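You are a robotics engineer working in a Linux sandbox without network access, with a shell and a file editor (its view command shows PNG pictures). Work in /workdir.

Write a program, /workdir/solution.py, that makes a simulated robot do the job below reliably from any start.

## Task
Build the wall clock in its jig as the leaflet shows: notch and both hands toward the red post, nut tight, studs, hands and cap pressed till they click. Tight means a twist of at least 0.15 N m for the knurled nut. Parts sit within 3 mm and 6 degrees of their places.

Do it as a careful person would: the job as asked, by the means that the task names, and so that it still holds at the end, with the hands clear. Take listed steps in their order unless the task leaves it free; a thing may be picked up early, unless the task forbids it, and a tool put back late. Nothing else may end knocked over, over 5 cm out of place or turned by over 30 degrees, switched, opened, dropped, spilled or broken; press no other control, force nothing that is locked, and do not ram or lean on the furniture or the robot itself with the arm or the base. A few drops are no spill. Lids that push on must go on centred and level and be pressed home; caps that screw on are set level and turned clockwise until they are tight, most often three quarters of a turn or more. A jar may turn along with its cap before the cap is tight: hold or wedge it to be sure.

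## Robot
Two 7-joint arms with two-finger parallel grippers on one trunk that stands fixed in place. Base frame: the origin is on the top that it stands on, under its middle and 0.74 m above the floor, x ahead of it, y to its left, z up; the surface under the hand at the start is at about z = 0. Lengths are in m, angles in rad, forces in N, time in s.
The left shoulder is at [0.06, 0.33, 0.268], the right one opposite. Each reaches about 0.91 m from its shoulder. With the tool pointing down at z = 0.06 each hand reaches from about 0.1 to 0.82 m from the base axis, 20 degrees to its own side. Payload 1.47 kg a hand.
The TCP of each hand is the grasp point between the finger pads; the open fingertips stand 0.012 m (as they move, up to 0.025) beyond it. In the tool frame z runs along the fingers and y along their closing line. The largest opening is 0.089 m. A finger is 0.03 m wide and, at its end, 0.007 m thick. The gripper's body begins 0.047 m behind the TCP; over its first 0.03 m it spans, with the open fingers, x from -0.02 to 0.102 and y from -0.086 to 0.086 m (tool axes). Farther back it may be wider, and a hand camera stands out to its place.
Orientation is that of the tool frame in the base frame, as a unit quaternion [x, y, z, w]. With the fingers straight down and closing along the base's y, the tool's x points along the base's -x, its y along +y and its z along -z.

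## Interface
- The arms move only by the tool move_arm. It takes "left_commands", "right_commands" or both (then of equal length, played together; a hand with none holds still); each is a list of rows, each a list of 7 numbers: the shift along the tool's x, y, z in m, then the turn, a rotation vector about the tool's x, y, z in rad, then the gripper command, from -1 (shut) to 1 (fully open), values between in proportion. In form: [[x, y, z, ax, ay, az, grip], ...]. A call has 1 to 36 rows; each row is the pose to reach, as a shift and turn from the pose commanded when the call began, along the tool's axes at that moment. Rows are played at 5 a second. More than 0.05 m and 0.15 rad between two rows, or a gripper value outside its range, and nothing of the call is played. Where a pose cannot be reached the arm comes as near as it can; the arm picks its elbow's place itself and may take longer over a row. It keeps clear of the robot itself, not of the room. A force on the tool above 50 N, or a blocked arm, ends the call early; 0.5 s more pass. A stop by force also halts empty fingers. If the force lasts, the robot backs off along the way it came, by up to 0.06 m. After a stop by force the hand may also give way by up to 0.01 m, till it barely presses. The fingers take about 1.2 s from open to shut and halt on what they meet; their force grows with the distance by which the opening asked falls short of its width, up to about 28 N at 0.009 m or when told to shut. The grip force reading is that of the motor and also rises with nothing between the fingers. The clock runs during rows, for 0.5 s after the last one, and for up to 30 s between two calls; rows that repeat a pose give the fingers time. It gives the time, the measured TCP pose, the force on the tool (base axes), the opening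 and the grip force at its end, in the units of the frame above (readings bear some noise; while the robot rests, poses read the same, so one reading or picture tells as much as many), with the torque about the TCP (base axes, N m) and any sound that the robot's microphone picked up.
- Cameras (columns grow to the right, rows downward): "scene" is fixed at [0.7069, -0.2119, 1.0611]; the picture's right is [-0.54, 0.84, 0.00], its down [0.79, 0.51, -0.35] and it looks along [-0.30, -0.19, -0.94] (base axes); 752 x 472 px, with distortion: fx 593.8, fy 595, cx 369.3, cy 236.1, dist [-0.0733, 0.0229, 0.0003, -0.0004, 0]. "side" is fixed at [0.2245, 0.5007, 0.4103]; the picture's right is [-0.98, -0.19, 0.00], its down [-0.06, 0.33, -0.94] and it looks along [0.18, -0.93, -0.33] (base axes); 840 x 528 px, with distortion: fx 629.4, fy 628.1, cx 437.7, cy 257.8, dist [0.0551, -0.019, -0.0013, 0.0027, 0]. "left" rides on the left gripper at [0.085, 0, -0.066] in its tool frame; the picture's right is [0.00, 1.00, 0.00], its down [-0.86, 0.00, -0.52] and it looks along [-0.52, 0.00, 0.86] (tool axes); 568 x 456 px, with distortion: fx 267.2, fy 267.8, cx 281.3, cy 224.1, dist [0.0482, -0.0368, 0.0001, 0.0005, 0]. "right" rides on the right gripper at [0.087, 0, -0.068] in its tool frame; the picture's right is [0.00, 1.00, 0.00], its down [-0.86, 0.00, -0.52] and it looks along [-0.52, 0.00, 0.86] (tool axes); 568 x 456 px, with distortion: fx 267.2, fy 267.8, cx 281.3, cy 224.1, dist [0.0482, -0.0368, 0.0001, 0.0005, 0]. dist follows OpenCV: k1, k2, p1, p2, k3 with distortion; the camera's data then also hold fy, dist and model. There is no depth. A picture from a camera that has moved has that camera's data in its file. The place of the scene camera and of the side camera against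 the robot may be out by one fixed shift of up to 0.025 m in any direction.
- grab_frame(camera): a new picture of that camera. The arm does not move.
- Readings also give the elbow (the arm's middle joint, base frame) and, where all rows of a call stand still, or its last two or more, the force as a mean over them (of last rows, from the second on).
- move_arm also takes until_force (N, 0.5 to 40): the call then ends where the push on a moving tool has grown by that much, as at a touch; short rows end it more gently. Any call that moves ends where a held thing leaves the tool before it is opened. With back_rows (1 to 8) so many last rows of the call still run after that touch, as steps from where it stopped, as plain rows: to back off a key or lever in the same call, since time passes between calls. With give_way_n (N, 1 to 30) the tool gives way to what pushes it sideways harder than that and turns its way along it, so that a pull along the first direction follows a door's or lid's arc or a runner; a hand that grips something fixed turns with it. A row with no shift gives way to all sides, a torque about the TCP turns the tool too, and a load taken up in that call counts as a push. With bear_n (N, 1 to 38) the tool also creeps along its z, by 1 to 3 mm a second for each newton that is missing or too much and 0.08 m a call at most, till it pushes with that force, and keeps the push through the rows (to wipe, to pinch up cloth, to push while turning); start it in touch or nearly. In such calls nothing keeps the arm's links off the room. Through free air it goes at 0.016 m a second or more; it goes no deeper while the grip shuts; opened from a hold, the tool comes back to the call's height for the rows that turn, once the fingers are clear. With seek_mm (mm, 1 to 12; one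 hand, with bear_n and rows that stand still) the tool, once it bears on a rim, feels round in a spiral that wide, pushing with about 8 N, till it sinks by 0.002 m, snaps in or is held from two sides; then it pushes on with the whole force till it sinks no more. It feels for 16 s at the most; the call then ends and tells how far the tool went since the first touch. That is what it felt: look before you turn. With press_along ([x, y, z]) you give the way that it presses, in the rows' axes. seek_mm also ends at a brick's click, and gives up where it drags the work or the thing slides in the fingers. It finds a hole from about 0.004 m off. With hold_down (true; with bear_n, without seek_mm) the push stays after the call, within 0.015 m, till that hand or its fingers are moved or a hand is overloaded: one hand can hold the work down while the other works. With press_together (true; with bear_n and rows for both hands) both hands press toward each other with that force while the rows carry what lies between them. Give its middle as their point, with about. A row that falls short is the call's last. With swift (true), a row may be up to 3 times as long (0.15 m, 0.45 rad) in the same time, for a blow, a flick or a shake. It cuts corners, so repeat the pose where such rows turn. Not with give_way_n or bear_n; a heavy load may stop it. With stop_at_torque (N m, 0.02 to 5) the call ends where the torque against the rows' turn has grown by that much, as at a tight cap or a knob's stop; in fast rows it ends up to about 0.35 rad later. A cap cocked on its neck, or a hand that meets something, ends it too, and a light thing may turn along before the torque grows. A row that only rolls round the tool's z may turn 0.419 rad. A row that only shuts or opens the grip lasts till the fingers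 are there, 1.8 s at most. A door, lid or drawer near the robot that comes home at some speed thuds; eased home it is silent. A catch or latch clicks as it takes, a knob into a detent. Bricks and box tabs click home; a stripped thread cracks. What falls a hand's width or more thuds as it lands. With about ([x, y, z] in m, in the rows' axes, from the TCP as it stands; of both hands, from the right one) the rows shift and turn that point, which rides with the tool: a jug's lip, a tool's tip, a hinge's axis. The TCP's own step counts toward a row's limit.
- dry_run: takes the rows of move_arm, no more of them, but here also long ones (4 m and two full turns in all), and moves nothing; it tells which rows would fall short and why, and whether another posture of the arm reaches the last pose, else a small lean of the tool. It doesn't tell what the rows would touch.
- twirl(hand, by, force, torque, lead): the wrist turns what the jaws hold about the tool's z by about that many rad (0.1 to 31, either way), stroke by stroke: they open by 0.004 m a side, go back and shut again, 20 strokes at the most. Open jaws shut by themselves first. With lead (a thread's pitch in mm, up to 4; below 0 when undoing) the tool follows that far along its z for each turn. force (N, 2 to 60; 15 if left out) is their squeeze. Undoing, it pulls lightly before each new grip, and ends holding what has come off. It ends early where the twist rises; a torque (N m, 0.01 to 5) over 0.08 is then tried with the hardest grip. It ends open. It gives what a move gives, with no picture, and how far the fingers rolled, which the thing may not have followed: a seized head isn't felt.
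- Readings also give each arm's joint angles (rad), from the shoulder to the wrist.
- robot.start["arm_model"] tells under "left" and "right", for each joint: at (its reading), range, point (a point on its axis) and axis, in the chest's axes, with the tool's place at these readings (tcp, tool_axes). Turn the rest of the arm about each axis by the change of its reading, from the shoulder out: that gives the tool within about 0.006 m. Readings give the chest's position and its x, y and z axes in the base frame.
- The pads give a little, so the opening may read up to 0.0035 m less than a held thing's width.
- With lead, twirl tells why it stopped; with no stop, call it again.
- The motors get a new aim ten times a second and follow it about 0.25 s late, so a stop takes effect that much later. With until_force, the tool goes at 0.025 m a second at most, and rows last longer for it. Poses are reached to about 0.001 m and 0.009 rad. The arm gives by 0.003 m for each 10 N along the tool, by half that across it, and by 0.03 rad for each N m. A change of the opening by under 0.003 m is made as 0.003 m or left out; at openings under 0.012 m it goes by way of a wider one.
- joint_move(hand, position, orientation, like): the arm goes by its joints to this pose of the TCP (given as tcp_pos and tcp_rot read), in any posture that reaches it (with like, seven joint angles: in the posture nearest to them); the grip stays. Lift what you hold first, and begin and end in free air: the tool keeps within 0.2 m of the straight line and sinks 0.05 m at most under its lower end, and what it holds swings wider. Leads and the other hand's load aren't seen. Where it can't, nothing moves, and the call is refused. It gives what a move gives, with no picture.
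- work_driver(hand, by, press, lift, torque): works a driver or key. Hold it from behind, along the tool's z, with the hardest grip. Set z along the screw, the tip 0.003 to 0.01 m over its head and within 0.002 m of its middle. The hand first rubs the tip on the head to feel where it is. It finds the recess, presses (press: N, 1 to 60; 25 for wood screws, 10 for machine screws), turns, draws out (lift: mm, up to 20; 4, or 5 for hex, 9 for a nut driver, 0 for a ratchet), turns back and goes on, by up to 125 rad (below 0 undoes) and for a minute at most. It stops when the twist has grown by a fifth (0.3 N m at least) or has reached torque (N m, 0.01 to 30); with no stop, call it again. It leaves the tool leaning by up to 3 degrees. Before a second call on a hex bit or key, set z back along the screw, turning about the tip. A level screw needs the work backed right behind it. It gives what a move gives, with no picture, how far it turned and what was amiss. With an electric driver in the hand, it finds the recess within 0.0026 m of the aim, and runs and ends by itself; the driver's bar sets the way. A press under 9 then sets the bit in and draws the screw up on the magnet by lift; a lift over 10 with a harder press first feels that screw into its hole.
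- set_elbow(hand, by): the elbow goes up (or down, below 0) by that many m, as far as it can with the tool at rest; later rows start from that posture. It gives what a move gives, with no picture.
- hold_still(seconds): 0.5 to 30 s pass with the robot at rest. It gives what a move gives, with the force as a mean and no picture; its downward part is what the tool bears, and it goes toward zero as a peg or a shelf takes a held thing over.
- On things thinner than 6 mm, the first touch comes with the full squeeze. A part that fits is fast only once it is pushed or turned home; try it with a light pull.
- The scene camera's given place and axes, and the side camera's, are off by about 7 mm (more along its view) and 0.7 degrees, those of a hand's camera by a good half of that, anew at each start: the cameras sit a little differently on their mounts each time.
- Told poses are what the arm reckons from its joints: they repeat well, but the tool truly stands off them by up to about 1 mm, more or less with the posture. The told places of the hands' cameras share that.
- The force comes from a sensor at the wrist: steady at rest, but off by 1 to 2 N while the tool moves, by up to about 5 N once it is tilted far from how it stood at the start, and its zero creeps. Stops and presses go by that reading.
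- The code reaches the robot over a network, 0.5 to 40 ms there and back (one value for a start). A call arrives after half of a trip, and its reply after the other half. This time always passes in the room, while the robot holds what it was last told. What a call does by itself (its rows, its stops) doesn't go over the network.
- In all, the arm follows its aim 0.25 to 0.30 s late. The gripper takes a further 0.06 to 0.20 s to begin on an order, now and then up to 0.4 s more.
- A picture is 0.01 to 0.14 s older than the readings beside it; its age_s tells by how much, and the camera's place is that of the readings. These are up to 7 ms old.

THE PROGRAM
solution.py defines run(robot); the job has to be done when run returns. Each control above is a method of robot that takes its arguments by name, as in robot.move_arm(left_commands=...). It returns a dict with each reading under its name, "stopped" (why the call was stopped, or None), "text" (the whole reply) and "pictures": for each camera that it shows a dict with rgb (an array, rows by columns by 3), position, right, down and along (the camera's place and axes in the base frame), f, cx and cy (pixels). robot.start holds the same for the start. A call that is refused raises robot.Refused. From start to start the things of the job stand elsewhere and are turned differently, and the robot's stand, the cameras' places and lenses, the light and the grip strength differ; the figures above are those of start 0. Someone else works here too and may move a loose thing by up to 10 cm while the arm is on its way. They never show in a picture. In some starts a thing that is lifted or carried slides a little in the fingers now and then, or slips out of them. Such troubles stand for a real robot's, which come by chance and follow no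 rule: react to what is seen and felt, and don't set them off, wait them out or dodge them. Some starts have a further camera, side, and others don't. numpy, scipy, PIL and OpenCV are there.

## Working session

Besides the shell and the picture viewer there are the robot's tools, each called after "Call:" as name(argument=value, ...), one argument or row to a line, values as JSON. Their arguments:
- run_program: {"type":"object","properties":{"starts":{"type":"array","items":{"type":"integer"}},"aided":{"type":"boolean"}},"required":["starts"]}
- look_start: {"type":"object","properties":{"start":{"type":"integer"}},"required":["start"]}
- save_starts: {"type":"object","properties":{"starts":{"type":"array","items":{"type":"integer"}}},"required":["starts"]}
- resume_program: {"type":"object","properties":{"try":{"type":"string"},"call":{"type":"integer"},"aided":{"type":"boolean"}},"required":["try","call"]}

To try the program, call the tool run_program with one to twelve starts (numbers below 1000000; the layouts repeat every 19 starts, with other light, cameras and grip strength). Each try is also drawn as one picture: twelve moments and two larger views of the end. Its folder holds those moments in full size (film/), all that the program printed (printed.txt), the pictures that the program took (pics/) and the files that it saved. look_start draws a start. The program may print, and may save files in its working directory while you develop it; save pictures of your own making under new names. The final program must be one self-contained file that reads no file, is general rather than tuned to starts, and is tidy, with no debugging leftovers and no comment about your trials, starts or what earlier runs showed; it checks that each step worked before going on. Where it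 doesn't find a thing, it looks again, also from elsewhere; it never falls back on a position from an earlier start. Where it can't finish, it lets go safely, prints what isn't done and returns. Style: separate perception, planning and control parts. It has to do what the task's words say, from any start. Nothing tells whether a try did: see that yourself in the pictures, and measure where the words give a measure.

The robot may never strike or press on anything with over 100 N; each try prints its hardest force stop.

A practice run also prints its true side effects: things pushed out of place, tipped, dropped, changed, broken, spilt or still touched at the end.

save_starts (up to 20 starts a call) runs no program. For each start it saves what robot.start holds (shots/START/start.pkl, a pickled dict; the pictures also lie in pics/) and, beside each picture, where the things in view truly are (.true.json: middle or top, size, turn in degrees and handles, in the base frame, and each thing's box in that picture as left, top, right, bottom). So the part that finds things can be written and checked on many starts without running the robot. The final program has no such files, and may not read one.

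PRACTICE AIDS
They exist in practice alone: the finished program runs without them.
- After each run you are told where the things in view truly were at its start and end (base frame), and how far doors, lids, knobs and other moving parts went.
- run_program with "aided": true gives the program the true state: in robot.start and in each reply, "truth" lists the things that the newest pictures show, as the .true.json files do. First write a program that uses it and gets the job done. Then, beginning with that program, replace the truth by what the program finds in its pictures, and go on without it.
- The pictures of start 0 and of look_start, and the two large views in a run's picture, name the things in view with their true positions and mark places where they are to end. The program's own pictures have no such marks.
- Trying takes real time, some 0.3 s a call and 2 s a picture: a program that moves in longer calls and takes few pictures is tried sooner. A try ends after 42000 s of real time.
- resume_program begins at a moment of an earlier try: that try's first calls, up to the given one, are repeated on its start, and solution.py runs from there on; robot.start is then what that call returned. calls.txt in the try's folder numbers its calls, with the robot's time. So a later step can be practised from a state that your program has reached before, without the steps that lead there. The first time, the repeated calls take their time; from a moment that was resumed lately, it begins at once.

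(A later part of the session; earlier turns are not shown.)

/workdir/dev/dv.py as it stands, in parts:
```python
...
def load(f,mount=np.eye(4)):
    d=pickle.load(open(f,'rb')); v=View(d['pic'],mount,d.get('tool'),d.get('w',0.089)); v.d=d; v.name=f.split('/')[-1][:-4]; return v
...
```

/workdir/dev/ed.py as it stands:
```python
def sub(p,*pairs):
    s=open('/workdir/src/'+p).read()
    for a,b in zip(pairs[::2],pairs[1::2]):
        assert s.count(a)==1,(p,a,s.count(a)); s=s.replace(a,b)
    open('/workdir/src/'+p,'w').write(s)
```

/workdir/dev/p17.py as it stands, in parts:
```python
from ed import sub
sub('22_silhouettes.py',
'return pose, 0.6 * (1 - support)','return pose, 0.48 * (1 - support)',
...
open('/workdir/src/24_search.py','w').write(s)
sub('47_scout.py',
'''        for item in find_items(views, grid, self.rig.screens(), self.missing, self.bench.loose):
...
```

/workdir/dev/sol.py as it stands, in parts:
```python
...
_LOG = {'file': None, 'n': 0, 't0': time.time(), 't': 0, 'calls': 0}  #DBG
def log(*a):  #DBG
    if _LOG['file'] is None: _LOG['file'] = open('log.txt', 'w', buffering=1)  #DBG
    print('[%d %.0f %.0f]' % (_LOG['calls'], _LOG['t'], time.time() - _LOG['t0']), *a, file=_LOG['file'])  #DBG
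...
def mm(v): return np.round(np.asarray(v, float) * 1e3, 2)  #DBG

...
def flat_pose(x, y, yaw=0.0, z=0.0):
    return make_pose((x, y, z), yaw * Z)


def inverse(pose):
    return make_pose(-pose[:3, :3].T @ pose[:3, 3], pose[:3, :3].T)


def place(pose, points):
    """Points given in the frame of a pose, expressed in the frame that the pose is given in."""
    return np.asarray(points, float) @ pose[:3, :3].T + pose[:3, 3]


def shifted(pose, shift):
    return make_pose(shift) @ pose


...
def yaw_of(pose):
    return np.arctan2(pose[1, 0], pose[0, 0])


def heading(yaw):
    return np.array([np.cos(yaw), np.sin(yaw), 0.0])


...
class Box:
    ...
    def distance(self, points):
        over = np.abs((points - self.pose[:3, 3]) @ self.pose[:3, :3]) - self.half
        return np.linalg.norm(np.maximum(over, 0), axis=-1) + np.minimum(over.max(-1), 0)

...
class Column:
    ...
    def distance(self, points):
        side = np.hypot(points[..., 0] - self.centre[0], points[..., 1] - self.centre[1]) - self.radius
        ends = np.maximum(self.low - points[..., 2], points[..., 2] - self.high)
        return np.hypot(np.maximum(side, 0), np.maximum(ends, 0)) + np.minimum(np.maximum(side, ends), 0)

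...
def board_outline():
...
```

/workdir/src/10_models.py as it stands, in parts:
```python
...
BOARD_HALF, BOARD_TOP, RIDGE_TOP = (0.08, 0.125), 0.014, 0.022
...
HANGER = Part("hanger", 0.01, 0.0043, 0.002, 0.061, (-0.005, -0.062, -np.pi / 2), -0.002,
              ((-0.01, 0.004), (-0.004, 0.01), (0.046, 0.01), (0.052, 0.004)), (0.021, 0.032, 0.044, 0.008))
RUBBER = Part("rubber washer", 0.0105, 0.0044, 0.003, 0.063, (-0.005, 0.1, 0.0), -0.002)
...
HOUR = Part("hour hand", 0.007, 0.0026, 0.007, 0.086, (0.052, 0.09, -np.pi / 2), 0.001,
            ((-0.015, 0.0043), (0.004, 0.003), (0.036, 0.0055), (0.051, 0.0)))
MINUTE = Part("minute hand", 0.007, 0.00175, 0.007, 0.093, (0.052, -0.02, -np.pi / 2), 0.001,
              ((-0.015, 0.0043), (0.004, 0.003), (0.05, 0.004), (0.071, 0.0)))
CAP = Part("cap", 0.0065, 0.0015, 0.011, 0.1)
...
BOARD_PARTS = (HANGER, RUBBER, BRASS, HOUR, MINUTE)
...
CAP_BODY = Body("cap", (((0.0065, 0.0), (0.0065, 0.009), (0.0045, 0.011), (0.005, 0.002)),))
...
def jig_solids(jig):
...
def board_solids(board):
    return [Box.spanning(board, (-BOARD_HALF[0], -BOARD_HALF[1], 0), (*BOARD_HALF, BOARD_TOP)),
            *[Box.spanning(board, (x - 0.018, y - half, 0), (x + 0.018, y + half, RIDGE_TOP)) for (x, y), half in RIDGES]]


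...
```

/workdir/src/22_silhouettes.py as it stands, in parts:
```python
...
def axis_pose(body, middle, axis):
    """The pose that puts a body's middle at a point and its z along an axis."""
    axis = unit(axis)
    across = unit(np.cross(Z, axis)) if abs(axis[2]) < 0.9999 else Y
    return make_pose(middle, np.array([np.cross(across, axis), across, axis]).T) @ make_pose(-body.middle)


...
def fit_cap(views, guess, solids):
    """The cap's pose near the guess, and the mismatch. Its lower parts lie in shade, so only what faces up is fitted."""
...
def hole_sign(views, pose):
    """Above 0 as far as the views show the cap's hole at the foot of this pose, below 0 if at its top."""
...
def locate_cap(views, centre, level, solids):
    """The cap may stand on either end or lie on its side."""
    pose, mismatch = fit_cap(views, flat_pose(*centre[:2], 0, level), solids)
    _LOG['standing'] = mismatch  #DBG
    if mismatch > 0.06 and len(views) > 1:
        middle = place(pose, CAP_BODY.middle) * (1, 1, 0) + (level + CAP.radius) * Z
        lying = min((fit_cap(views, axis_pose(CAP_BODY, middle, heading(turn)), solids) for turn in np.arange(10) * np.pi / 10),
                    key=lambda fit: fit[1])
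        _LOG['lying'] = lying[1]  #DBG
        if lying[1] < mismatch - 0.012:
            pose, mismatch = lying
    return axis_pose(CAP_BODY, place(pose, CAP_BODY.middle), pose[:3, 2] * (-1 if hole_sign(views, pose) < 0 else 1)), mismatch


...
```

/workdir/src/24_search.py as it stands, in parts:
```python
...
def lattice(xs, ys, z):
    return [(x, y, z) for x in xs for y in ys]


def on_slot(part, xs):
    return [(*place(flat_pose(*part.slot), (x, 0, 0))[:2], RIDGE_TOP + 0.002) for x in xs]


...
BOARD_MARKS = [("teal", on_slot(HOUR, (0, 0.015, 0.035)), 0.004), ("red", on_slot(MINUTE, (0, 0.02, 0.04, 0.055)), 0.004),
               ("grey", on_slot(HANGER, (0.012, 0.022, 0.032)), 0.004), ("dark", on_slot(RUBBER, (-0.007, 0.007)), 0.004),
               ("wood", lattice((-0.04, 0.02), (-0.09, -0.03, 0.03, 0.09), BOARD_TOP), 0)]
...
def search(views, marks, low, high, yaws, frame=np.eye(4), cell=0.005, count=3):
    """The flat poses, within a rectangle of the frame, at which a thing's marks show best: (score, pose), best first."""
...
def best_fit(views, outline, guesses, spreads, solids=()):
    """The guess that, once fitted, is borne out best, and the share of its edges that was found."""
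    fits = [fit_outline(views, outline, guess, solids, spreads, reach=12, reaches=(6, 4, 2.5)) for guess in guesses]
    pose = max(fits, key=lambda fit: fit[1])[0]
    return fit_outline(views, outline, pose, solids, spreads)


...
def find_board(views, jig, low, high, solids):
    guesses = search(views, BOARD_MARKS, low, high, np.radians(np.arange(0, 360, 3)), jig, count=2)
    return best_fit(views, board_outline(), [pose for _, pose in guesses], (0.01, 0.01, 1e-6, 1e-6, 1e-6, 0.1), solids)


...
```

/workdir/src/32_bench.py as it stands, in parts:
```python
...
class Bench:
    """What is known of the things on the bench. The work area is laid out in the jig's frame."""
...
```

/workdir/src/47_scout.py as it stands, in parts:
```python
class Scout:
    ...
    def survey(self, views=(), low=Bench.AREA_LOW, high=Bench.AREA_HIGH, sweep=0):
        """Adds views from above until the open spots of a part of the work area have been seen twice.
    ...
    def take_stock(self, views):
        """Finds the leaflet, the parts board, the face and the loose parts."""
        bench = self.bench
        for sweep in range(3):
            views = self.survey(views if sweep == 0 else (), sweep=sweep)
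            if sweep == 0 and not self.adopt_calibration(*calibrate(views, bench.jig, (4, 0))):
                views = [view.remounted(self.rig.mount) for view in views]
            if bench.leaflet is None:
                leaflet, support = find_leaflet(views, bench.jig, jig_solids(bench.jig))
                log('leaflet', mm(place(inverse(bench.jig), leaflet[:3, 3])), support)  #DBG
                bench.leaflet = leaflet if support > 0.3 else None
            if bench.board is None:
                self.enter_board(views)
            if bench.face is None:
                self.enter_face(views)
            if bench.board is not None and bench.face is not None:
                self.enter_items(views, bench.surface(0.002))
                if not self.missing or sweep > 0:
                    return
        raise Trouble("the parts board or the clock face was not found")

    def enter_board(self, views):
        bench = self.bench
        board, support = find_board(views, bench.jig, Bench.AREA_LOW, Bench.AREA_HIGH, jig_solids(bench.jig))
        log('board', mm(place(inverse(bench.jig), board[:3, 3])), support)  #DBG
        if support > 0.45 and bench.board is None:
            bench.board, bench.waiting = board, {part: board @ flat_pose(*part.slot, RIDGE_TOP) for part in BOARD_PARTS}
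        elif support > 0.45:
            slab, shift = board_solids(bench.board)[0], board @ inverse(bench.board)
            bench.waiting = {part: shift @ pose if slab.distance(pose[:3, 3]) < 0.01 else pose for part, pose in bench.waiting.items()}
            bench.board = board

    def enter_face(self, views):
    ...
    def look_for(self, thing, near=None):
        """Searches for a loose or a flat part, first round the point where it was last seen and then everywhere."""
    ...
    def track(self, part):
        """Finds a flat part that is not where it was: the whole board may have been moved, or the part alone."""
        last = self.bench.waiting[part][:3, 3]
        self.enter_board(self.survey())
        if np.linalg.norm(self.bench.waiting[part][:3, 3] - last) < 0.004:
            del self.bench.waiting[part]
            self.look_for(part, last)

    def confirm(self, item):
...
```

```bash
cd /workdir && cat src/24_search.py; ls runs/039_start31/*.pkl | awk -F/ '{print $3}' | awk -F_ '$1>=715 && $1<=790' | tr '\n' ' '; grep -n "def board_outline" -A22 src/10_models.py
```

```text
# ----------------------------------------------------------------------------------------------------------------------
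# Searching the bench by colour
# ----------------------------------------------------------------------------------------------------------------------

def colour_cues(view):
    """Maps from 0 to 1 that tell how a pixel differs from the wood of the bench, whatever the light's colour."""
    tone = np.log(cv2.GaussianBlur(view.image, (0, 0), 0.6) + 4)
    area = view.open_area(0.004) * (view.image.min(-1) < 250)
    rows, columns = np.mgrid[4:len(tone):6, 4:tone.shape[1]:6].reshape(2, -1)
    ground = view.on_level(np.c_[columns, rows], 0.0)
    colours = tone[rows, columns][(area[rows, columns] > 0) & (np.linalg.norm(ground - (0.35, 0, 0), axis=1) < 0.8)]
    colours = colours if len(colours) > 50 else tone[rows, columns]
    colours = colours[colours[:, 1] >= np.percentile(colours[:, 1], 35)]
    warmth = colours[:, 0] - colours[:, 2]
    steps = np.arange(0, 1.5, 0.01)
    votes = np.exp(-0.5 * ((warmth - steps[:, None]) / 0.035) ** 2).sum(1)
    commonest = steps[np.argmax(votes * np.exp(3 * np.minimum(steps - np.median(warmth), 0.15)))]
    nearest = np.argsort(np.abs(warmth - commonest))[:len(warmth) // 5 + 1]
    red, green, blue = np.moveaxis(tone - np.median(colours[nearest], 0), -1, 0)
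    cues = {"grey": (blue - red - 0.05) / 0.22, "wood": np.minimum(1 - (blue - red - 0.05) / 0.22, 2 + green / 0.7),
            "dark": -(green + 0.2) / 0.8, "pale": np.minimum((blue - red - 0.03) / 0.1, 1.5 + green / 0.6),
            "red": (red - green - 0.15) / 0.4, "teal": (green - red - 0.2) / 0.4}
    return {name: (np.clip(cue, 0, 1) * area).astype(np.float32) for name, cue in {**cues, "seen": 1}.items()}


def ring(radius, z, count=16):
    return [(*(radius * heading(angle))[:2], z) for angle in np.arange(count) * 2 * np.pi / count]


def lattice(xs, ys, z):
    return [(x, y, z) for x in xs for y in ys]


def on_slot(part, xs):
    return [(*place(flat_pose(*part.slot), (x, 0, 0))[:2], RIDGE_TOP + 0.002) for x in xs]


# What shows where on a thing: cue, points in the thing's frame, and how far off the cue may be.
JIG_MARKS = [("grey", lattice((-0.06, -0.02, 0.02, 0.06, 0.1), (-0.06, 0.06), 0.01) + lattice((-0.06, 0.1), (-0.025, 0.025), 0.01), 0),
             ("wood", lattice((-0.05, 0.02, 0.09), (-0.09, 0.09), 0.01) + lattice((-0.09, 0.135), (-0.05, 0.05), 0.01), 0),
             ("grey", lattice((-0.03, 0, 0.03), (-0.03, 0, 0.03), 0.06), 0),
             ("red", [(*RED_POST, z) for z in (0.03, 0.05, 0.07)], 0.006)]
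FACE_MARKS = [("grey", ring(0.09, 0.046), 0), ("dark", ring(0.09, 0.046), 0), ("wood", ring(0.115, 0.046), 0),
              ("red", ring(0.058, 0.046), 0.008), ("pale", ring(0.04, 0.046), 0.008)]
BOARD_MARKS = [("teal", on_slot(HOUR, (0, 0.015, 0.035)), 0.004), ("red", on_slot(MINUTE, (0, 0.02, 0.04, 0.055)), 0.004),
               ("grey", on_slot(HANGER, (0.012, 0.022, 0.032)), 0.004), ("dark", on_slot(RUBBER, (-0.007, 0.007)), 0.004),
               ("wood", lattice((-0.04, 0.02), (-0.09, -0.03, 0.03, 0.09), BOARD_TOP), 0)]
LEAFLET_MARKS = [("pale", lattice((0.012 * LEAFLET_SLOPE,), np.linspace(-0.2, 0.2, 9), 0.012), 0.004),
                 *[("pale", lattice((z * LEAFLET_SLOPE,), np.linspace(-0.2, 0.2, 7), z), 0.008) for z in (0.08, 0.16)],
                 ("wood", lattice((-0.015,), np.linspace(-0.2, 0.2, 9), 0.0), 0),
                 ("wood", lattice((0.02 * LEAFLET_SLOPE,), (-0.23, 0.23), 0.02), 0)]


def search(views, marks, low, high, yaws, frame=np.eye(4), cell=0.005, count=3):
    """The flat poses, within a rectangle of the frame, at which a thing's marks show best: (score, pose), best first."""
    pad = int(max(np.hypot(x, y) for _, points, _ in marks for x, y, _ in points) / cell) + 2
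    xs, ys = (np.arange(start - pad * cell, end + pad * cell, cell) for start, end in zip(low, high))
    grid = place(frame, np.stack(np.meshgrid(xs, ys, [0.0], indexing="ij"), -1)[:, :, 0])
    layers = {}
    for name, points, slack in marks:
        for z in {point[2] for point in points}:
            cue, seen = (sum(view.on_grid(key, grid + z * Z, cell) for view in views) for key in (name, "seen"))
            size = 2 * round(slack / cell) + 1
            layers[name, z, slack] = cv2.dilate(cue / np.maximum(seen, 1), np.ones((size, size), np.uint8))
    best = np.zeros((2, len(xs) - 2 * pad, len(ys) - 2 * pad))
    for yaw in yaws:
        score = 1.0
        for name, points, slack in marks:
            steps = np.round(place(flat_pose(0, 0, yaw), points)[:, :2] / cell).astype(int) + pad
            score = score * (0.1 + sum(layers[name, point[2], slack][i:i + best.shape[1], j:j + best.shape[2]]
                                       for point, (i, j) in zip(points, steps)) / len(points))
        better = score > best[0]
        best[0][better], best[1][better] = score[better], yaw
    found = []
    for _ in range(count):
        i, j = np.unravel_index(np.argmax(best[0]), best[0].shape)
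        found.append((best[0, i, j] / 1.1 ** len(marks), frame @ flat_pose(xs[i + pad], ys[j + pad], best[1, i, j])))
        best[0, max(i - 8, 0):i + 9, max(j - 8, 0):j + 9] = 0
    return found


def best_fit(views, outline, guesses, spreads, solids=()):
    """The guess that, once fitted, is borne out best, and the share of its edges that was found."""
    fits = [fit_outline(views, outline, guess, solids, spreads, reach=12, reaches=(6, 4, 2.5)) for guess in guesses]
    pose = max(fits, key=lambda fit: fit[1])[0]
    return fit_outline(views, outline, pose, solids, spreads)


def find_leaflet(views, jig, solids):
    guesses = search(views, LEAFLET_MARKS, (0.1, -0.3), (0.4, 0.3), np.radians(np.arange(-30, 31, 2)), jig, count=4)
    foot = Outline(0.006).line((0, -LEAFLET_HALF_WIDTH, 0.003), (0, LEAFLET_HALF_WIDTH, 0.003))
    pose, support = best_fit(views, foot, [pose for _, pose in guesses], (0.02, 1e-6, 1e-6, 1e-6, 1e-6, 0.1), solids)

    def edge_step(trial):
        """How much paler it is just inside the side edges than just outside."""
        points = place(trial, lattice((0,), (-1, 1), 0))[:, None] - trial[:3, 3]
        rise = place(trial, [(z * LEAFLET_SLOPE, 0, z) for z in np.arange(0.01, 0.08, 0.005)])
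        inside, outside = (rise + points * (LEAFLET_HALF_WIDTH + offset) for offset in (-0.003, 0.005))
        return sum(np.sum((sample(view.cues["pale"], view.project(inside)) - sample(view.cues["pale"], view.project(outside)))
                          * (sample(view.cues["seen"], view.project(outside)) > 0.9)) for view in views)

    return max((pose @ flat_pose(0, y) for y in np.arange(-0.15, 0.15, 0.003)), key=edge_step), support


def find_board(views, jig, low, high, solids):
    guesses = search(views, BOARD_MARKS, low, high, np.radians(np.arange(0, 360, 3)), jig, count=2)
    return best_fit(views, board_outline(), [pose for _, pose in guesses], (0.01, 0.01, 1e-6, 1e-6, 1e-6, 0.1), solids)


def find_face(views, jig, low, high, solids):
    guesses = [shifted(pose, (STAND_TOP + FACE_THICKNESS) * Z) for _, pose in search(views, FACE_MARKS, low, high, [0.0], jig)]
    disc, _ = best_fit(views, disc_outline(), guesses, (0.01, 0.01, 0.001, 1e-6, 1e-6, 1e-6), solids)
    return fit_face(views, turn_to_notch(views, disc, solids), solids)


def turn_to_notch(views, face, solids):
    """The pose of a face turned so that its x points to the notch."""
    turns = np.radians(np.arange(0, 360, 0.5))
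    rim = np.stack([np.cos(turns), np.sin(turns), 0 * turns], 1)
    marks = np.zeros((2, len(turns)))
    for view in views:
        spots = [place(face, radius * rim) for radius in (0.0975, 0.08 - 0.0044, 0.08 + 0.0044, 0.08)]
        seen = np.all(view.sees(spots, solids), 0)
        edge, inner, outer, hole = np.log(sample(view.image, view.project(spots))[..., 0] + 20)
        notch = ndimage.uniform_filter1d(edge, 7, mode="wrap")
        notch -= np.maximum(np.roll(notch, 12), np.roll(notch, -12))
        ringed = ndimage.uniform_filter1d(np.minimum(inner, outer) - hole, 5, mode="wrap")
        marks += seen * np.roll(seen, 12) * np.roll(seen, -12) * np.maximum([notch, ringed], 0)
    score = marks[0] + sum(np.roll(marks[1], quarter * len(turns) // 4) for quarter in range(4))
    return face @ flat_pose(0, 0, turns[np.argmax(score)])


def fit_face(views, guess, solids, spreads=(0.003, 0.003, 0.001, 0.003, 0.003, 0.03), reach=0):
    return fit_outline(views, face_outline(), guess, solids, spreads, reach)


def brass_cue(colours, seen, cell):
    """How much yellower a small spot is than its surroundings."""
    cue = cv2.GaussianBlur(yellowness(colours), (0, 0), 0.7)
    window = np.ones((round(0.034 / cell) | 1,) * 2, np.uint8)
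    ground = cv2.dilate(np.where(seen, cv2.erode(np.where(seen, cue, 9), window), -9), window)
    return cv2.GaussianBlur(np.minimum(cue - np.maximum(ground, 0.3), 0.45) * seen, (0, 0), 0.003 / cell)


def cap_cue(colours, seen, cell):
    """How much whiter a disc of the cap's size is than anything round it."""
    cue = np.log(colours[..., 2] + 10)
    radius = np.hypot(*np.mgrid[-6:7, -6:7]) * cell
    inside = cv2.erode(cue, (radius < 0.0035).astype(np.uint8))
    around = cv2.dilate(np.where(seen, cv2.blur(cue, (3, 3)), 0), (np.abs(radius - 0.011) < 0.0012).astype(np.uint8))
    return cv2.dilate(np.clip(inside - around, -0.05, 0.3), np.ones((2, 2), np.uint8))


def odd_cue(colours, seen, cell):
    """How much a spot differs in hue from the surface round it, or how much brighter or darker it is."""
    filled = np.where(seen[..., None], colours, np.median(colours[seen], 0) if seen.any() else 0)
    ground = cv2.medianBlur(filled.astype(np.uint8), round(0.05 / cell) | 1)
    red, green, blue = np.moveaxis(np.log((colours + 10) / (ground + 10.0)), -1, 0)
    return np.clip(np.max([np.hypot(red - green, blue - green) / 0.25 - 0.3, green / 0.3 - 0.6, -green / 0.5 - 1.6], 0), 0, 1)


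def cue_map(views, grid, cue, solids):
    """A cue at the points of a square grid, averaged over the views that see them."""
    cell = np.linalg.norm((grid[1, 0] - grid[0, 0])[:2])
    coarse = grid[1::3, 1::3]
    total, count = np.zeros((2, *grid.shape[:2]))
    for view in views:
        seen = view.sees(coarse, solids, 0.004, 0.002) & (np.linalg.norm(coarse - view.eye, axis=-1) < 0.5)
        seen = cv2.resize(seen.astype("f"), grid.shape[1::-1]) > 0.99
        weight = seen / np.linalg.norm(grid - view.eye, axis=-1) ** 2
        total += weight * cue(sample(view.image, view.project(grid)), seen, cell)
        count += weight
    return total / (count + 2)


def peaks(strength, least):
    """The places of the peaks of a map, the highest first."""
    places = np.argwhere((strength == ndimage.maximum_filter(strength, 11)) & (strength > least))
    return sorted(map(tuple, places), key=lambda index: -strength[index])


def match_part(views, grid, solids, part):
    """The poses on the surface of a grid at which a flat part's shape stands out, the best first."""
    oddness = cue_map(views, grid + 0.003 * Z, odd_cue, solids)
    down, across = (grid[1, 0] - grid[0, 0]) * (1, 1, 0), (grid[0, 1] - grid[0, 0]) * (1, 1, 0)
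    steps = np.arange(-int(0.06 / np.linalg.norm(down)), int(0.06 / np.linalg.norm(down)) + 1)
    offsets = steps[:, None, None] * down + steps[:, None] * across
    yaws, scores = np.radians(np.arange(0, 360, 6)) if part.blade else [0.0], []
    for yaw in yaws:
        x, y, _ = np.moveaxis(place(flat_pose(*part.middle[:2], -yaw), offsets), -1, 0)
        inside, around = (part.margin(x, y) < 0) & (np.hypot(x, y) > part.hole), np.abs(part.margin(x, y) - 0.005) < 0.002
        scores.append(cv2.filter2D(oddness, -1, inside / inside.sum() - around / around.sum(), borderType=cv2.BORDER_CONSTANT))
    best, turns = np.max(scores, 0), np.argmax(scores, 0)
    _LOG['odd'] = (oddness, best); log('match', np.round([best[index] for index in peaks(best, 0.1)[:5]], 2))  #DBG
    return [flat_pose(*grid[index][:2], yaws[turns[index]], grid[index][2]) @ flat_pose(-part.middle[0], 0) for index in peaks(best, 0.2)]


def locate_part(views, guess, solids, part):
    """The pose of a flat part that may lean, or lie end for end or overturned, and the share of its edges that was found."""
    spreads = (0.004, 0.004, 0.005, 0.05 if part.blade else 0.15, 0.15, 0.1 if part.blade else 1e-6)
    guesses = [guess, guess @ flat_pose(2 * part.middle[0], 0, np.pi)] if part is HANGER else [guess]
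    guesses += [guess @ make_pose(part.height * Z, np.pi * X)] * (part in (HOUR, MINUTE))
    fits = [best_fit(views, part_outline(part, trial[2, 2] < 0), [trial], spreads, solids) for trial in guesses]
    log('fits', [round(fit[1], 2) for fit in fits])  #DBG
    return max(fits, key=lambda fit: fit[1])


def find_items(views, grid, solids, wanted, known):
    """Those of the wanted bodies that the views show on the surface of the grid, apart from the known items.

    Clear finds are taken as they come, doubtful ones afterwards and the best of them first."""
    wanted, found, candidates = list(wanted), [], []

    def enter(item, mismatch, limit):
        if mismatch < limit and item.body in wanted and distance_to(solids + [other.ball for other in known + found], item.centre) > 0:
            log('found', item.body.name, mm(item.centre), item.axis, mismatch)  #DBG
            found.append(item)
            wanted.remove(item.body)

    for cue, height, bodies in ((brass_cue, 0.006, (STUD_BODY, NUT_BODY)), (cap_cue, CAP.height, (CAP_BODY,))):
        if set(bodies).isdisjoint(wanted):
            continue
        for index in peaks(cue_map(views, grid + height * Z, cue, solids), 0.06)[:18]:
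            spot = grid[index] + height * Z
            if set(bodies).isdisjoint(wanted) or distance_to([item.ball for item in known + found], spot) < 0.004:
                continue
            nearest = sorted((view for view in views if view.sees(spot[None], solids, 0.006, 0.002)[0]),
                             key=lambda view: np.linalg.norm(view.eye - spot))[:3]
            fits = [(*locate_body(nearest, body, spot, spot[2] - height, solids), body) for body in bodies]
            pose, mismatch, body = min(fits, key=lambda fit: fit[1])
            candidates.append((Item(body, pose), mismatch))
            enter(*candidates[-1], MISMATCH_LIMIT / 2)
    for item, mismatch in sorted(candidates, key=lambda candidate: candidate[1]):
        enter(item, mismatch, MISMATCH_LIMIT)
    return found


0717_aside.pkl 0720_hover.pkl 0723_v.pkl 0727_survey.pkl 0731_survey.pkl 0734_survey.pkl 0738_survey.pkl 0742_survey.pkl 0745_survey.pkl 0749_survey.pkl 0755_survey.pkl 0760_survey.pkl 0764_survey.pkl 0766_v.pkl 0771_survey.pkl 0776_survey.pkl 0780_survey.pkl 0783_stray.pkl 0786_stray.pkl 
```

```bash
cd /workdir; grep -n "def board_outline" -A22 src/*.py | cut -d- -f3- | head -40; cat src/32_bench.py
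```

```text
src/20_perception.py:251:def board_outline():
    outline = Outline(0.004).rectangle(np.negative(BOARD_HALF), BOARD_HALF, BOARD_TOP)
    for hole in BOARD_HOLES:
        outline.circle(hole, 0.0028, BOARD_TOP)
    for (x, y), half in RIDGES:
        for side, end in itertools.product((-1, 1), repeat=2):
            outline.line((x + end * 0.011, y + side * half, RIDGE_TOP), (x + end * 0.018, y + side * half, RIDGE_TOP))
    return outline


def disc_outline():
    return Outline(0.004).circle((0, 0), FACE_RADIUS, 0)


def face_outline():
    """The edges of the clock face; its frame lies in its top, with x toward the notch."""
    outline = Outline(0.004).circle((0, 0), FACE_RADIUS, 0, 0.07, 2 * np.pi - 0.07)
    outline.spacing = 0.0015
    for hole in STUD_HOLES:
        outline.circle(hole, 0.0056, 0).circle(hole, 0.0031, 0)
    corners = [(FACE_RADIUS, NOTCH_HALF_WIDTH, 0), (NOTCH_ROOT, NOTCH_HALF_WIDTH, 0),
               (NOTCH_ROOT, -NOTCH_HALF_WIDTH, 0), (FACE_RADIUS, -NOTCH_HALF_WIDTH, 0)]
    for start, end in zip(corners, corners[1:]):
def viewpoint(target, distance, azimuth, elevation):
    """The tool pose from which the hand camera sees a target, well clear of the fingers in the picture."""
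    tool = hand_down(np.zeros(3), azimuth, np.pi / 2 - elevation - CAMERA_SLANT + 0.21)
    eye = target + distance * (heading(azimuth) * np.cos(elevation) + Z * np.sin(elevation))
    return shifted(tool, eye - place(tool, CAMERA_PLACE))


def other_sides(view, target):
    """Azimuths from which a target looks clearly different than it does in a view."""
    away = view.eye - target
    return np.arctan2(away[1], away[0]) + np.array([1.0, -1.0, 1.5, -1.5, 2.1, -2.1])


def gripper_solids(tools, opening):
    """The spheres of the gripper, at these poses, that come near the bench top."""
    balls = gripper_balls(opening)
    return [Ball(centre, radius) for tool in tools for centre, radius in zip(place(tool, balls[:, :3]), balls[:, 3])
            if centre[2] - radius < 0.04]


def leaflet_solid(leaflet, spare=0.0):
    length = LEAFLET_TOP * np.hypot(1, LEAFLET_SLOPE)
    return Box.spanning(leaflet @ make_pose(turn=np.arctan(LEAFLET_SLOPE) * Y),
                        (-0.003, -LEAFLET_HALF_WIDTH - 0.005 - spare, 0), (0.2, LEAFLET_HALF_WIDTH + 0.005 + spare, length + 0.01))


class Bench:
    """What is known of the things on the bench. The work area is laid out in the jig's frame."""

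    AREA_LOW, AREA_HIGH = (-0.31, -0.58), (0.31, 0.4)

    def __init__(self, jig):
        self.jig = self.shaft = jig
        self.board = self.leaflet = self.stand = None
        self.face = None  # while it lies on its stand
        self.dial = None  # the face once it is in the jig
        self.stack = []  # the parts that are on the shaft
        self.studs = []  # the holes that have a stud in them
        self.waiting = {}  # poses of the parts that came on the board
        self.loose = []
        self.reserved = []  # space that loose parts have to stay out of
        self.other_arm = []
        self.surprises = []  # where the arm has met something that is not on the map

    @property
    def face_seat(self):
        """The pose of the face's underside with its hole on the shaft and its notch round the red post.

        The shaft gives a little and the post does not, so the face keeps toward the side where the notch has room."""
        middle = (self.shaft[:3, 3] + place(self.jig, -0.001 * X)) / 2
        toward = place(self.jig, (*RED_POST, 0)) - middle
        return flat_pose(*middle[:2], np.arctan2(toward[1], toward[0]), FACE.seat)

    def hole(self, index, turn=0.0):
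        """The pose of a stud in a hole; its x points outward, and then turned by `turn`."""
        return self.dial @ make_pose(STUD_HOLES[index]) @ flat_pose(0, 0, index * np.pi / 2 + turn)

    @property
    def open_holes(self):
        return [index for index in range(len(STUD_HOLES)) if index not in self.studs]

    def seat(self, part):
        return shifted(self.shaft, part.seat * Z)

    @property
    def fittings(self):
        """The solids of what has been mounted above the face."""
        solids = [solid for part in self.stack if part.seat > FACE.seat for solid in part_solids(part, self.seat(part))]
        top = FACE.seat + FACE_THICKNESS + STUD_BODY.height + 0.001
        return solids + [Column(self.hole(index)[:2, 3], STUD_BODY.width / 2, FACE.seat, top) for index in self.studs]

    def room(self):
        """The bench top, the robot's trunk, and the space round the work area, which is taken to be occupied."""
        return [Box.spanning(np.eye(4), (-2, -2, -1), (2, 2, 0)),
                Box.spanning(make_pose(0.11 * Z, -POLE_LEAN * Y), (-0.024, -0.024, 0), (0.024, 0.024, 1)),
                Column(np.zeros(2), 0.052, 0, 0.085),
                Box.spanning(np.eye(4), (-0.13, -0.032, 0.08), (0.072, 0.032, 0.112)),
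                Box.spanning(np.eye(4), (-0.5, -0.15, 0.7), (-0.03, 0.15, 2)),
                Box.spanning(self.jig, (0.46, -2, 0), (1, 2, 2)), Box.spanning(self.jig, (-1, -2, 0), (1, -1.17, 2)),
                Box.spanning(self.jig, (-0.1, 0.42, 0), (1, 2, 0.06)), Box.spanning(self.jig, (-0.12, 0.58, 0), (1, 2, 0.3))]

    def things(self, but=None):
        """The things of the job, apart from the loose parts."""
        solids = jig_solids(self.jig) + self.fittings
        solids += [solid for part, pose in self.waiting.items() if part is not but for solid in part_solids(part, pose)]
        if self.board is not None and self.board is not but:
            solids += board_solids(self.board)
        if self.leaflet is not None:
            solids.append(leaflet_solid(self.leaflet))
        if self.stand is not None:
            solids.append(Column(self.stand, STAND_RADIUS, 0, STAND_TOP + 0.006 * (self.face is None)))
        for face in (self.face, self.dial):
            if face is not None and face is not but:
                solids.append(Column(face[:2, 3], FACE_RADIUS, face[2, 3] - FACE_THICKNESS, face[2, 3]))
        return solids

    def obstacles(self, but=None):
        solids = self.room() + self.things(but) + self.other_arm + self.surprises
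        solids += [item.ball for item in self.loose if item is not but]
        if self.leaflet is None:
            solids.append(leaflet_solid(self.jig @ flat_pose(0.12, 0), 0.15))
        if self.board is None or self.stand is None:
            solids.append(Box.spanning(self.jig, (*self.AREA_LOW, 0), (*self.AREA_HIGH, 0.05)))
        return solids

    def level(self, points, under_face=False):
        """The height of the surface on which a loose part would lie at these points."""
        points = np.asarray(points, float)
        level = np.zeros(points.shape[:-1])
        for solid in jig_solids(self.jig)[:1] + (board_solids(self.board)[:1] if self.board is not None else []):
            inside = solid.distance(points * (1, 1, 0) + solid.pose[2, 3] * Z) < 0
            level = np.where(inside, 2 * solid.half[2], level)
        if self.dial is None or under_face:
            return level
        return np.where(np.linalg.norm((points - self.dial[:3, 3])[..., :2], axis=-1) < FACE_RADIUS, self.dial[2, 3], level)

    def resting(self, part, pose):
        """The measured pose of a flat part, made level if it nearly is, and brought down onto what bears it."""
        if pose[2, 2] > np.cos(0.06 if part.blade else 0.12):
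            pose = flat_pose(*pose[:2, 3], yaw_of(pose), place(pose, part.middle)[2] - part.height / 2)
        gap = distance_to(self.room()[:1] + self.things(part), place(pose, part.corners)).min()
        return shifted(pose, -np.clip(gap, -0.003, 0.003) * Z)

    def level_under(self, item):
        """The height of the surface that a loose part rests on, which may be a higher one than that under its middle."""
        points = item.centre + np.array([(0, 0, 0), *ring(0.004, 0)])
        levels = np.r_[self.level(points), self.level(points, under_face=True)]
        return float(levels[np.argmin(np.abs(levels - item.body.underside(item.pose)))])

    def neighbours(self, item):
        return [other.ball for other in self.loose if other is not item]

    def readiness(self, item):
        """Parts that lie on the face are to be taken first, then those that have been tried least and have most room."""
        return (item.centre[2] > POST_TOP) * 2.5 - item.attempts + float(distance_to(self.neighbours(item) + self.things(), item.centre))

    def crowding(self, tools, opening):
        """How many loose parts the gripper would run into at these poses."""
        solids = gripper_solids(tools, opening)
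        return sum(distance_to(solids, item.centre) < item.body.reach + 0.003 for item in self.loose)

    def reserve(self, passes):
        self.reserved = [ball for tool, opening in passes for ball in gripper_solids([tool], opening)]

    def surface(self, cell, low=AREA_LOW, high=AREA_HIGH, under_face=False):
        """A grid of points on the surfaces of a part of the work area."""
        steps = [np.arange(start, end, cell) for start, end in zip(low, high)]
        grid = place(self.jig, np.stack(np.meshgrid(*steps, [0.0], indexing="ij"), -1)[:, :, 0])
        grid[..., 2] = self.level(grid, under_face)
        return grid

    def in_the_way(self, item):
        """Whether a loose part lies where the face would hinder its pick, or where the hand has to pass."""
        room = 0.17 if item.body is STUD_BODY else 0.135
        return (np.linalg.norm((item.centre - self.jig[:3, 3])[:2]) < room
                or distance_to(self.reserved, item.centre) < item.body.reach + 0.006)

    def free_spots(self, near, shoulder):
        """Open spots on the bench top, within easy reach, at which to put a loose part down; the nearest first."""
        spots = self.surface(0.02, (-0.24, -0.52), (0.3, 0.36)).reshape(-1, 3)
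        solids = self.obstacles()[1:] + [Column(shoulder, 0.068, 0, 1)]
        reach = np.linalg.norm((spots - shoulder)[:, :2], axis=1)
        spots = spots[(distance_to(solids + self.reserved, spots + 0.008 * Z) > 0.042) & (distance_to(solids, spots + 0.17 * Z) > 0.11)
                      & (np.linalg.norm(spots - self.jig[:3, 3], axis=1) > 0.19) & (reach > 0.27) & (reach < 0.72)]
        return spots[np.argsort(np.linalg.norm(spots - near, axis=1))]
```

```bash
cd /workdir/dev && cat ed.py && cat > p18.py <<'EOF'
from ed import sub
sub('24_search.py', '''BOARD_MARKS = [("teal", on_slot(HOUR, (0, 0.015, 0.035)), 0.004), ("red", on_slot(MINUTE, (0, 0.02, 0.04, 0.055)), 0.004),
               ("grey", on_slot(HANGER, (0.012, 0.022, 0.032)), 0.004), ("dark", on_slot(RUBBER, (-0.007, 0.007)), 0.004),
               ("wood", lattice((-0.04, 0.02), (-0.09, -0.03, 0.03, 0.09), BOARD_TOP), 0)]
''', '''BOARD_MARKS = [("wood", lattice((-0.04, 0.02), (-0.09, -0.03, 0.03, 0.09), BOARD_TOP), 0)]
SLOT_MARKS = {part: (cue, on_slot(part, xs), 0.004) for part, cue, xs in (
    (HANGER, "grey", (0.012, 0.022, 0.032)), (RUBBER, "dark", (-0.007, 0.007)),
    (HOUR, "teal", (0, 0.015, 0.035)), (MINUTE, "red", (0, 0.02, 0.04, 0.055)))}
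''', '''def find_board(views, jig, low, high, solids):
    guesses = search(views, BOARD_MARKS, low, high, np.radians(np.arange(0, 360, 3)), jig, count=2)
    return best_fit(views, board_outline(), [pose for _, pose in guesses], (0.01, 0.01, 1e-6, 1e-6, 1e-6, 0.1), solids)
''', '''def find_board(views, jig, low, high, solids, parts, before=None):
    """The pose of the board on which these parts lie, and the share of its edges that was found."""
    marks = BOARD_MARKS + [SLOT_MARKS[part] for part in parts if part in SLOT_MARKS]
    turns = np.radians(np.arange(0, 360, 3)) if before is None else yaw_of(inverse(jig) @ before) + np.radians(np.arange(-45, 46, 2))
    guesses = [pose for _, pose in search(views, marks, low, high, turns, jig, count=3)] + ([] if before is None else [before])
    return best_fit(views, board_outline(), guesses, (0.01, 0.01, 1e-6, 1e-6, 1e-6, 0.1), solids)
''')
sub('47_scout.py', '''        board, support = find_board(views, bench.jig, Bench.AREA_LOW, Bench.AREA_HIGH, jig_solids(bench.jig))
        log('board', mm(place(inverse(bench.jig), board[:3, 3])), support)  #DBG
        if support > 0.45 and bench.board is None:
            bench.board, bench.waiting = board, {part: board @ flat_pose(*part.slot, RIDGE_TOP) for part in BOARD_PARTS}
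        elif support > 0.45:
            slab, shift = board_solids(bench.board)[0], board @ inverse(bench.board)
            bench.waiting = {part: shift @ pose if slab.distance(pose[:3, 3]) < 0.01 else pose for part, pose in bench.waiting.items()}
            bench.board = board
''', '''        board, support = find_board(views, bench.jig, low, high, jig_solids(bench.jig), bench.waiting or BOARD_PARTS, bench.board)
        log('board', mm(place(inverse(bench.jig), board[:3, 3])), np.degrees(yaw_of(inverse(bench.jig) @ board)), support)  #DBG
        if support > 0.45:
            bench.place_board(board)
''', '''    def enter_board(self, views):
''', '''    def enter_board(self, views, low=Bench.AREA_LOW, high=Bench.AREA_HIGH):
''', '''        last = self.bench.waiting[part][:3, 3]
        self.enter_board(self.survey())
        if np.linalg.norm(self.bench.waiting[part][:3, 3] - last) < 0.004:
            del self.bench.waiting[part]
            self.look_for(part, last)
''', '''        bench = self.bench
        last, middle = bench.waiting[part][:3, 3], place(inverse(bench.jig), bench.board[:3, 3])[:2]
        self.enter_board(self.survey((), middle - 0.19, middle + 0.19), middle - 0.12, middle + 0.12)
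        if np.linalg.norm(bench.waiting[part][:3, 3] - last) < 0.003:
            del bench.waiting[part]
            self.look_for(part, last)
''')
sub('32_bench.py', '''    def hole(self, index, turn=0.0):
''', '''    def place_board(self, board):
        """Enters the parts board; if it has been entered before, what lies on it has moved along."""
        if self.board is None:
            self.waiting = {part: board @ flat_pose(*part.slot, RIDGE_TOP) for part in BOARD_PARTS}
        else:
            shift = board @ inverse(self.board)
            self.waiting = {part: shift @ pose if self.on_board(pose[:3, 3]) else pose for part, pose in self.waiting.items()}
            for item in self.loose:
                item.pose = shift @ item.pose if self.on_board(item.centre) else item.pose
        self.board = board

    def on_board(self, point):
        return point[2] > BOARD_TOP - 0.002 and board_solids(self.board)[0].distance(point * (1, 1, 0) + BOARD_TOP / 2 * Z) < 0

    def hole(self, index, turn=0.0):
''')
sub('22_silhouettes.py', '''    """The cap may stand on either end or lie on its side."""
    pose, mismatch = fit_cap(views, flat_pose(*centre[:2], 0, level), solids)
    _LOG['standing'] = mismatch  #DBG
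    if mismatch > 0.06 and len(views) > 1:
        middle = place(pose, CAP_BODY.middle) * (1, 1, 0) + (level + CAP.radius) * Z
        lying = min((fit_cap(views, axis_pose(CAP_BODY, middle, heading(turn)), solids) for turn in np.arange(10) * np.pi / 10),
                    key=lambda fit: fit[1])
        _LOG['lying'] = lying[1]  #DBG
        if lying[1] < mismatch - 0.012:
            pose, mismatch = lying
    return axis_pose(CAP_BODY, place(pose, CAP_BODY.middle), pose[:3, 2] * (-1 if hole_sign(views, pose) < 0 else 1)), mismatch
''', '''    """The cap may stand on either end or lie on its side. A poor fit that has drifted is begun anew where it ended."""
    for _ in range(3):
        pose, mismatch = fit_cap(views, flat_pose(*centre[:2], 0, level), solids)
        _LOG['standing'] = mismatch  #DBG
        if mismatch > 0.06 and len(views) > 1:
            middle = place(pose, CAP_BODY.middle) * (1, 1, 0) + (level + CAP.radius) * Z
            fits = [fit_cap(views, axis_pose(CAP_BODY, middle, heading(turn)), solids) for turn in np.arange(10) * np.pi / 10]
            _LOG['lying'] = min(fit[1] for fit in fits)  #DBG
            pose, mismatch = min([(pose, mismatch)] + [(pose, mismatch + 0.012) for pose, mismatch in fits], key=lambda fit: fit[1])
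        start, centre = centre, place(pose, CAP_BODY.middle)
        if mismatch < 0.06 or np.linalg.norm((centre - start)[:2]) < 0.003:
            break
    return axis_pose(CAP_BODY, centre, pose[:3, 2] * (-1 if hole_sign(views, pose) < 0 else 1)), mismatch
''')
EOF
python3 p18.py && cd .. && python3 dev/build.py lib && cat > dev/t55.py <<'EOF'
from dv import *
import time
R='/workdir/runs/039_start31/'
def L(n):
    f=glob.glob(R+'%04d_*.pkl'%n)[0]; d=pickle.load(open(f,'rb')); return load(f,d['mount'])
vs=[L(n) for n in (837,840,843)]
c=np.array([0.29245,-0.11022,0.0205])
for k in (2,3):
    t=time.time(); p,m=locate_cap(vs[:k],c,0.014,[]); print(k,mm(place(p,CAP_BODY.middle)-c),p[:3,2],m,time.time()-t)
vs=[L(n) for n in (727,731,734,738,742,745,749,755,760,764)]
jig=vs[0].d['jig']; before=jig@flat_pose(0,-0.25974,0)
for off in ((0,0),(0.06,-0.07),(-0.09,0.02)):
  for yaw in (0,):
    b=shifted(before,(*off,0)); mid=place(inverse(jig),b[:3,3])[:2]
    for ref in (b,):
        t=time.time(); board,s=find_board(vs,jig,mid-0.12,mid+0.12,jig_solids(jig),[MINUTE],ref); print(mm(board[:3,3]),np.degrees(yaw_of(board)),s,time.time()-t)
EOF
cd dev && python3 t55.py; grep -n "board" ../runs/039_start31/log.txt | head -3; grep -n -A8 "^def board_solids" ../src/*.py; grep -n "BOARD_" ../src/10_models.py
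```

```text
def sub(p,*pairs):
    s=open('/workdir/src/'+p).read()
    for a,b in zip(pairs[::2],pairs[1::2]):
        assert s.count(a)==1,(p,a,s.count(a)); s=s.replace(a,b)
    open('/workdir/src/'+p,'w').write(s)
2 [-8.97 -4.75 -0.75] [0. 0. 1.] 0.007741935483870961 0.18729519844055176
3 [-8.9  -4.76 -0.59] [0. 0. 1.] 0.0825806451612903 0.4756438732147217
[ 311.72 -210.78    0.  ] -131.38395597682543 0.7723270440251573 0.8403797149658203
[ 311.72 -210.78    0.  ] -131.3857408863409 0.769811320754717 0.5473170280456543
[ 317.35 -218.03    0.  ] -133.42477429248288 0.24340895156345801 0.5305027961730957
52:[51 76 56] board [   0.   -259.74    0.  ] 0.7369491525423729
880:[764 1260 1638] board [152.27  44.54  -0.  ] 0.2283609576427256
../src/10_models.py:193:def board_solids(board):
../src/10_models.py-194-    return [Box.spanning(board, (-BOARD_HALF[0], -BOARD_HALF[1], 0), (*BOARD_HALF, BOARD_TOP)),
../src/10_models.py-195-            *[Box.spanning(board, (x - 0.018, y - half, 0), (x + 0.018, y + half, RIDGE_TOP)) for (x, y), half in RIDGES]]
../src/10_models.py-196-
../src/10_models.py-197-
../src/10_models.py-198-def part_solids(part, pose):
../src/10_models.py-199-    solids = [Column(pose[:2, 3], part.radius, pose[2, 3], pose[2, 3] + part.height)]
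../src/10_models.py-200-    if part.blade:
../src/10_models.py-201-        xs, ys = zip(*part.blade)
14:BOARD_HALF, BOARD_TOP, RIDGE_TOP = (0.08, 0.125), 0.014, 0.022
15:BOARD_HOLES = [(-0.058, y) for y in (0.052, 0.0, -0.052, -0.104)]
72:BOARD_PARTS = (HANGER, RUBBER, BRASS, HOUR, MINUTE)
194:    return [Box.spanning(board, (-BOARD_HALF[0], -BOARD_HALF[1], 0), (*BOARD_HALF, BOARD_TOP)),
```

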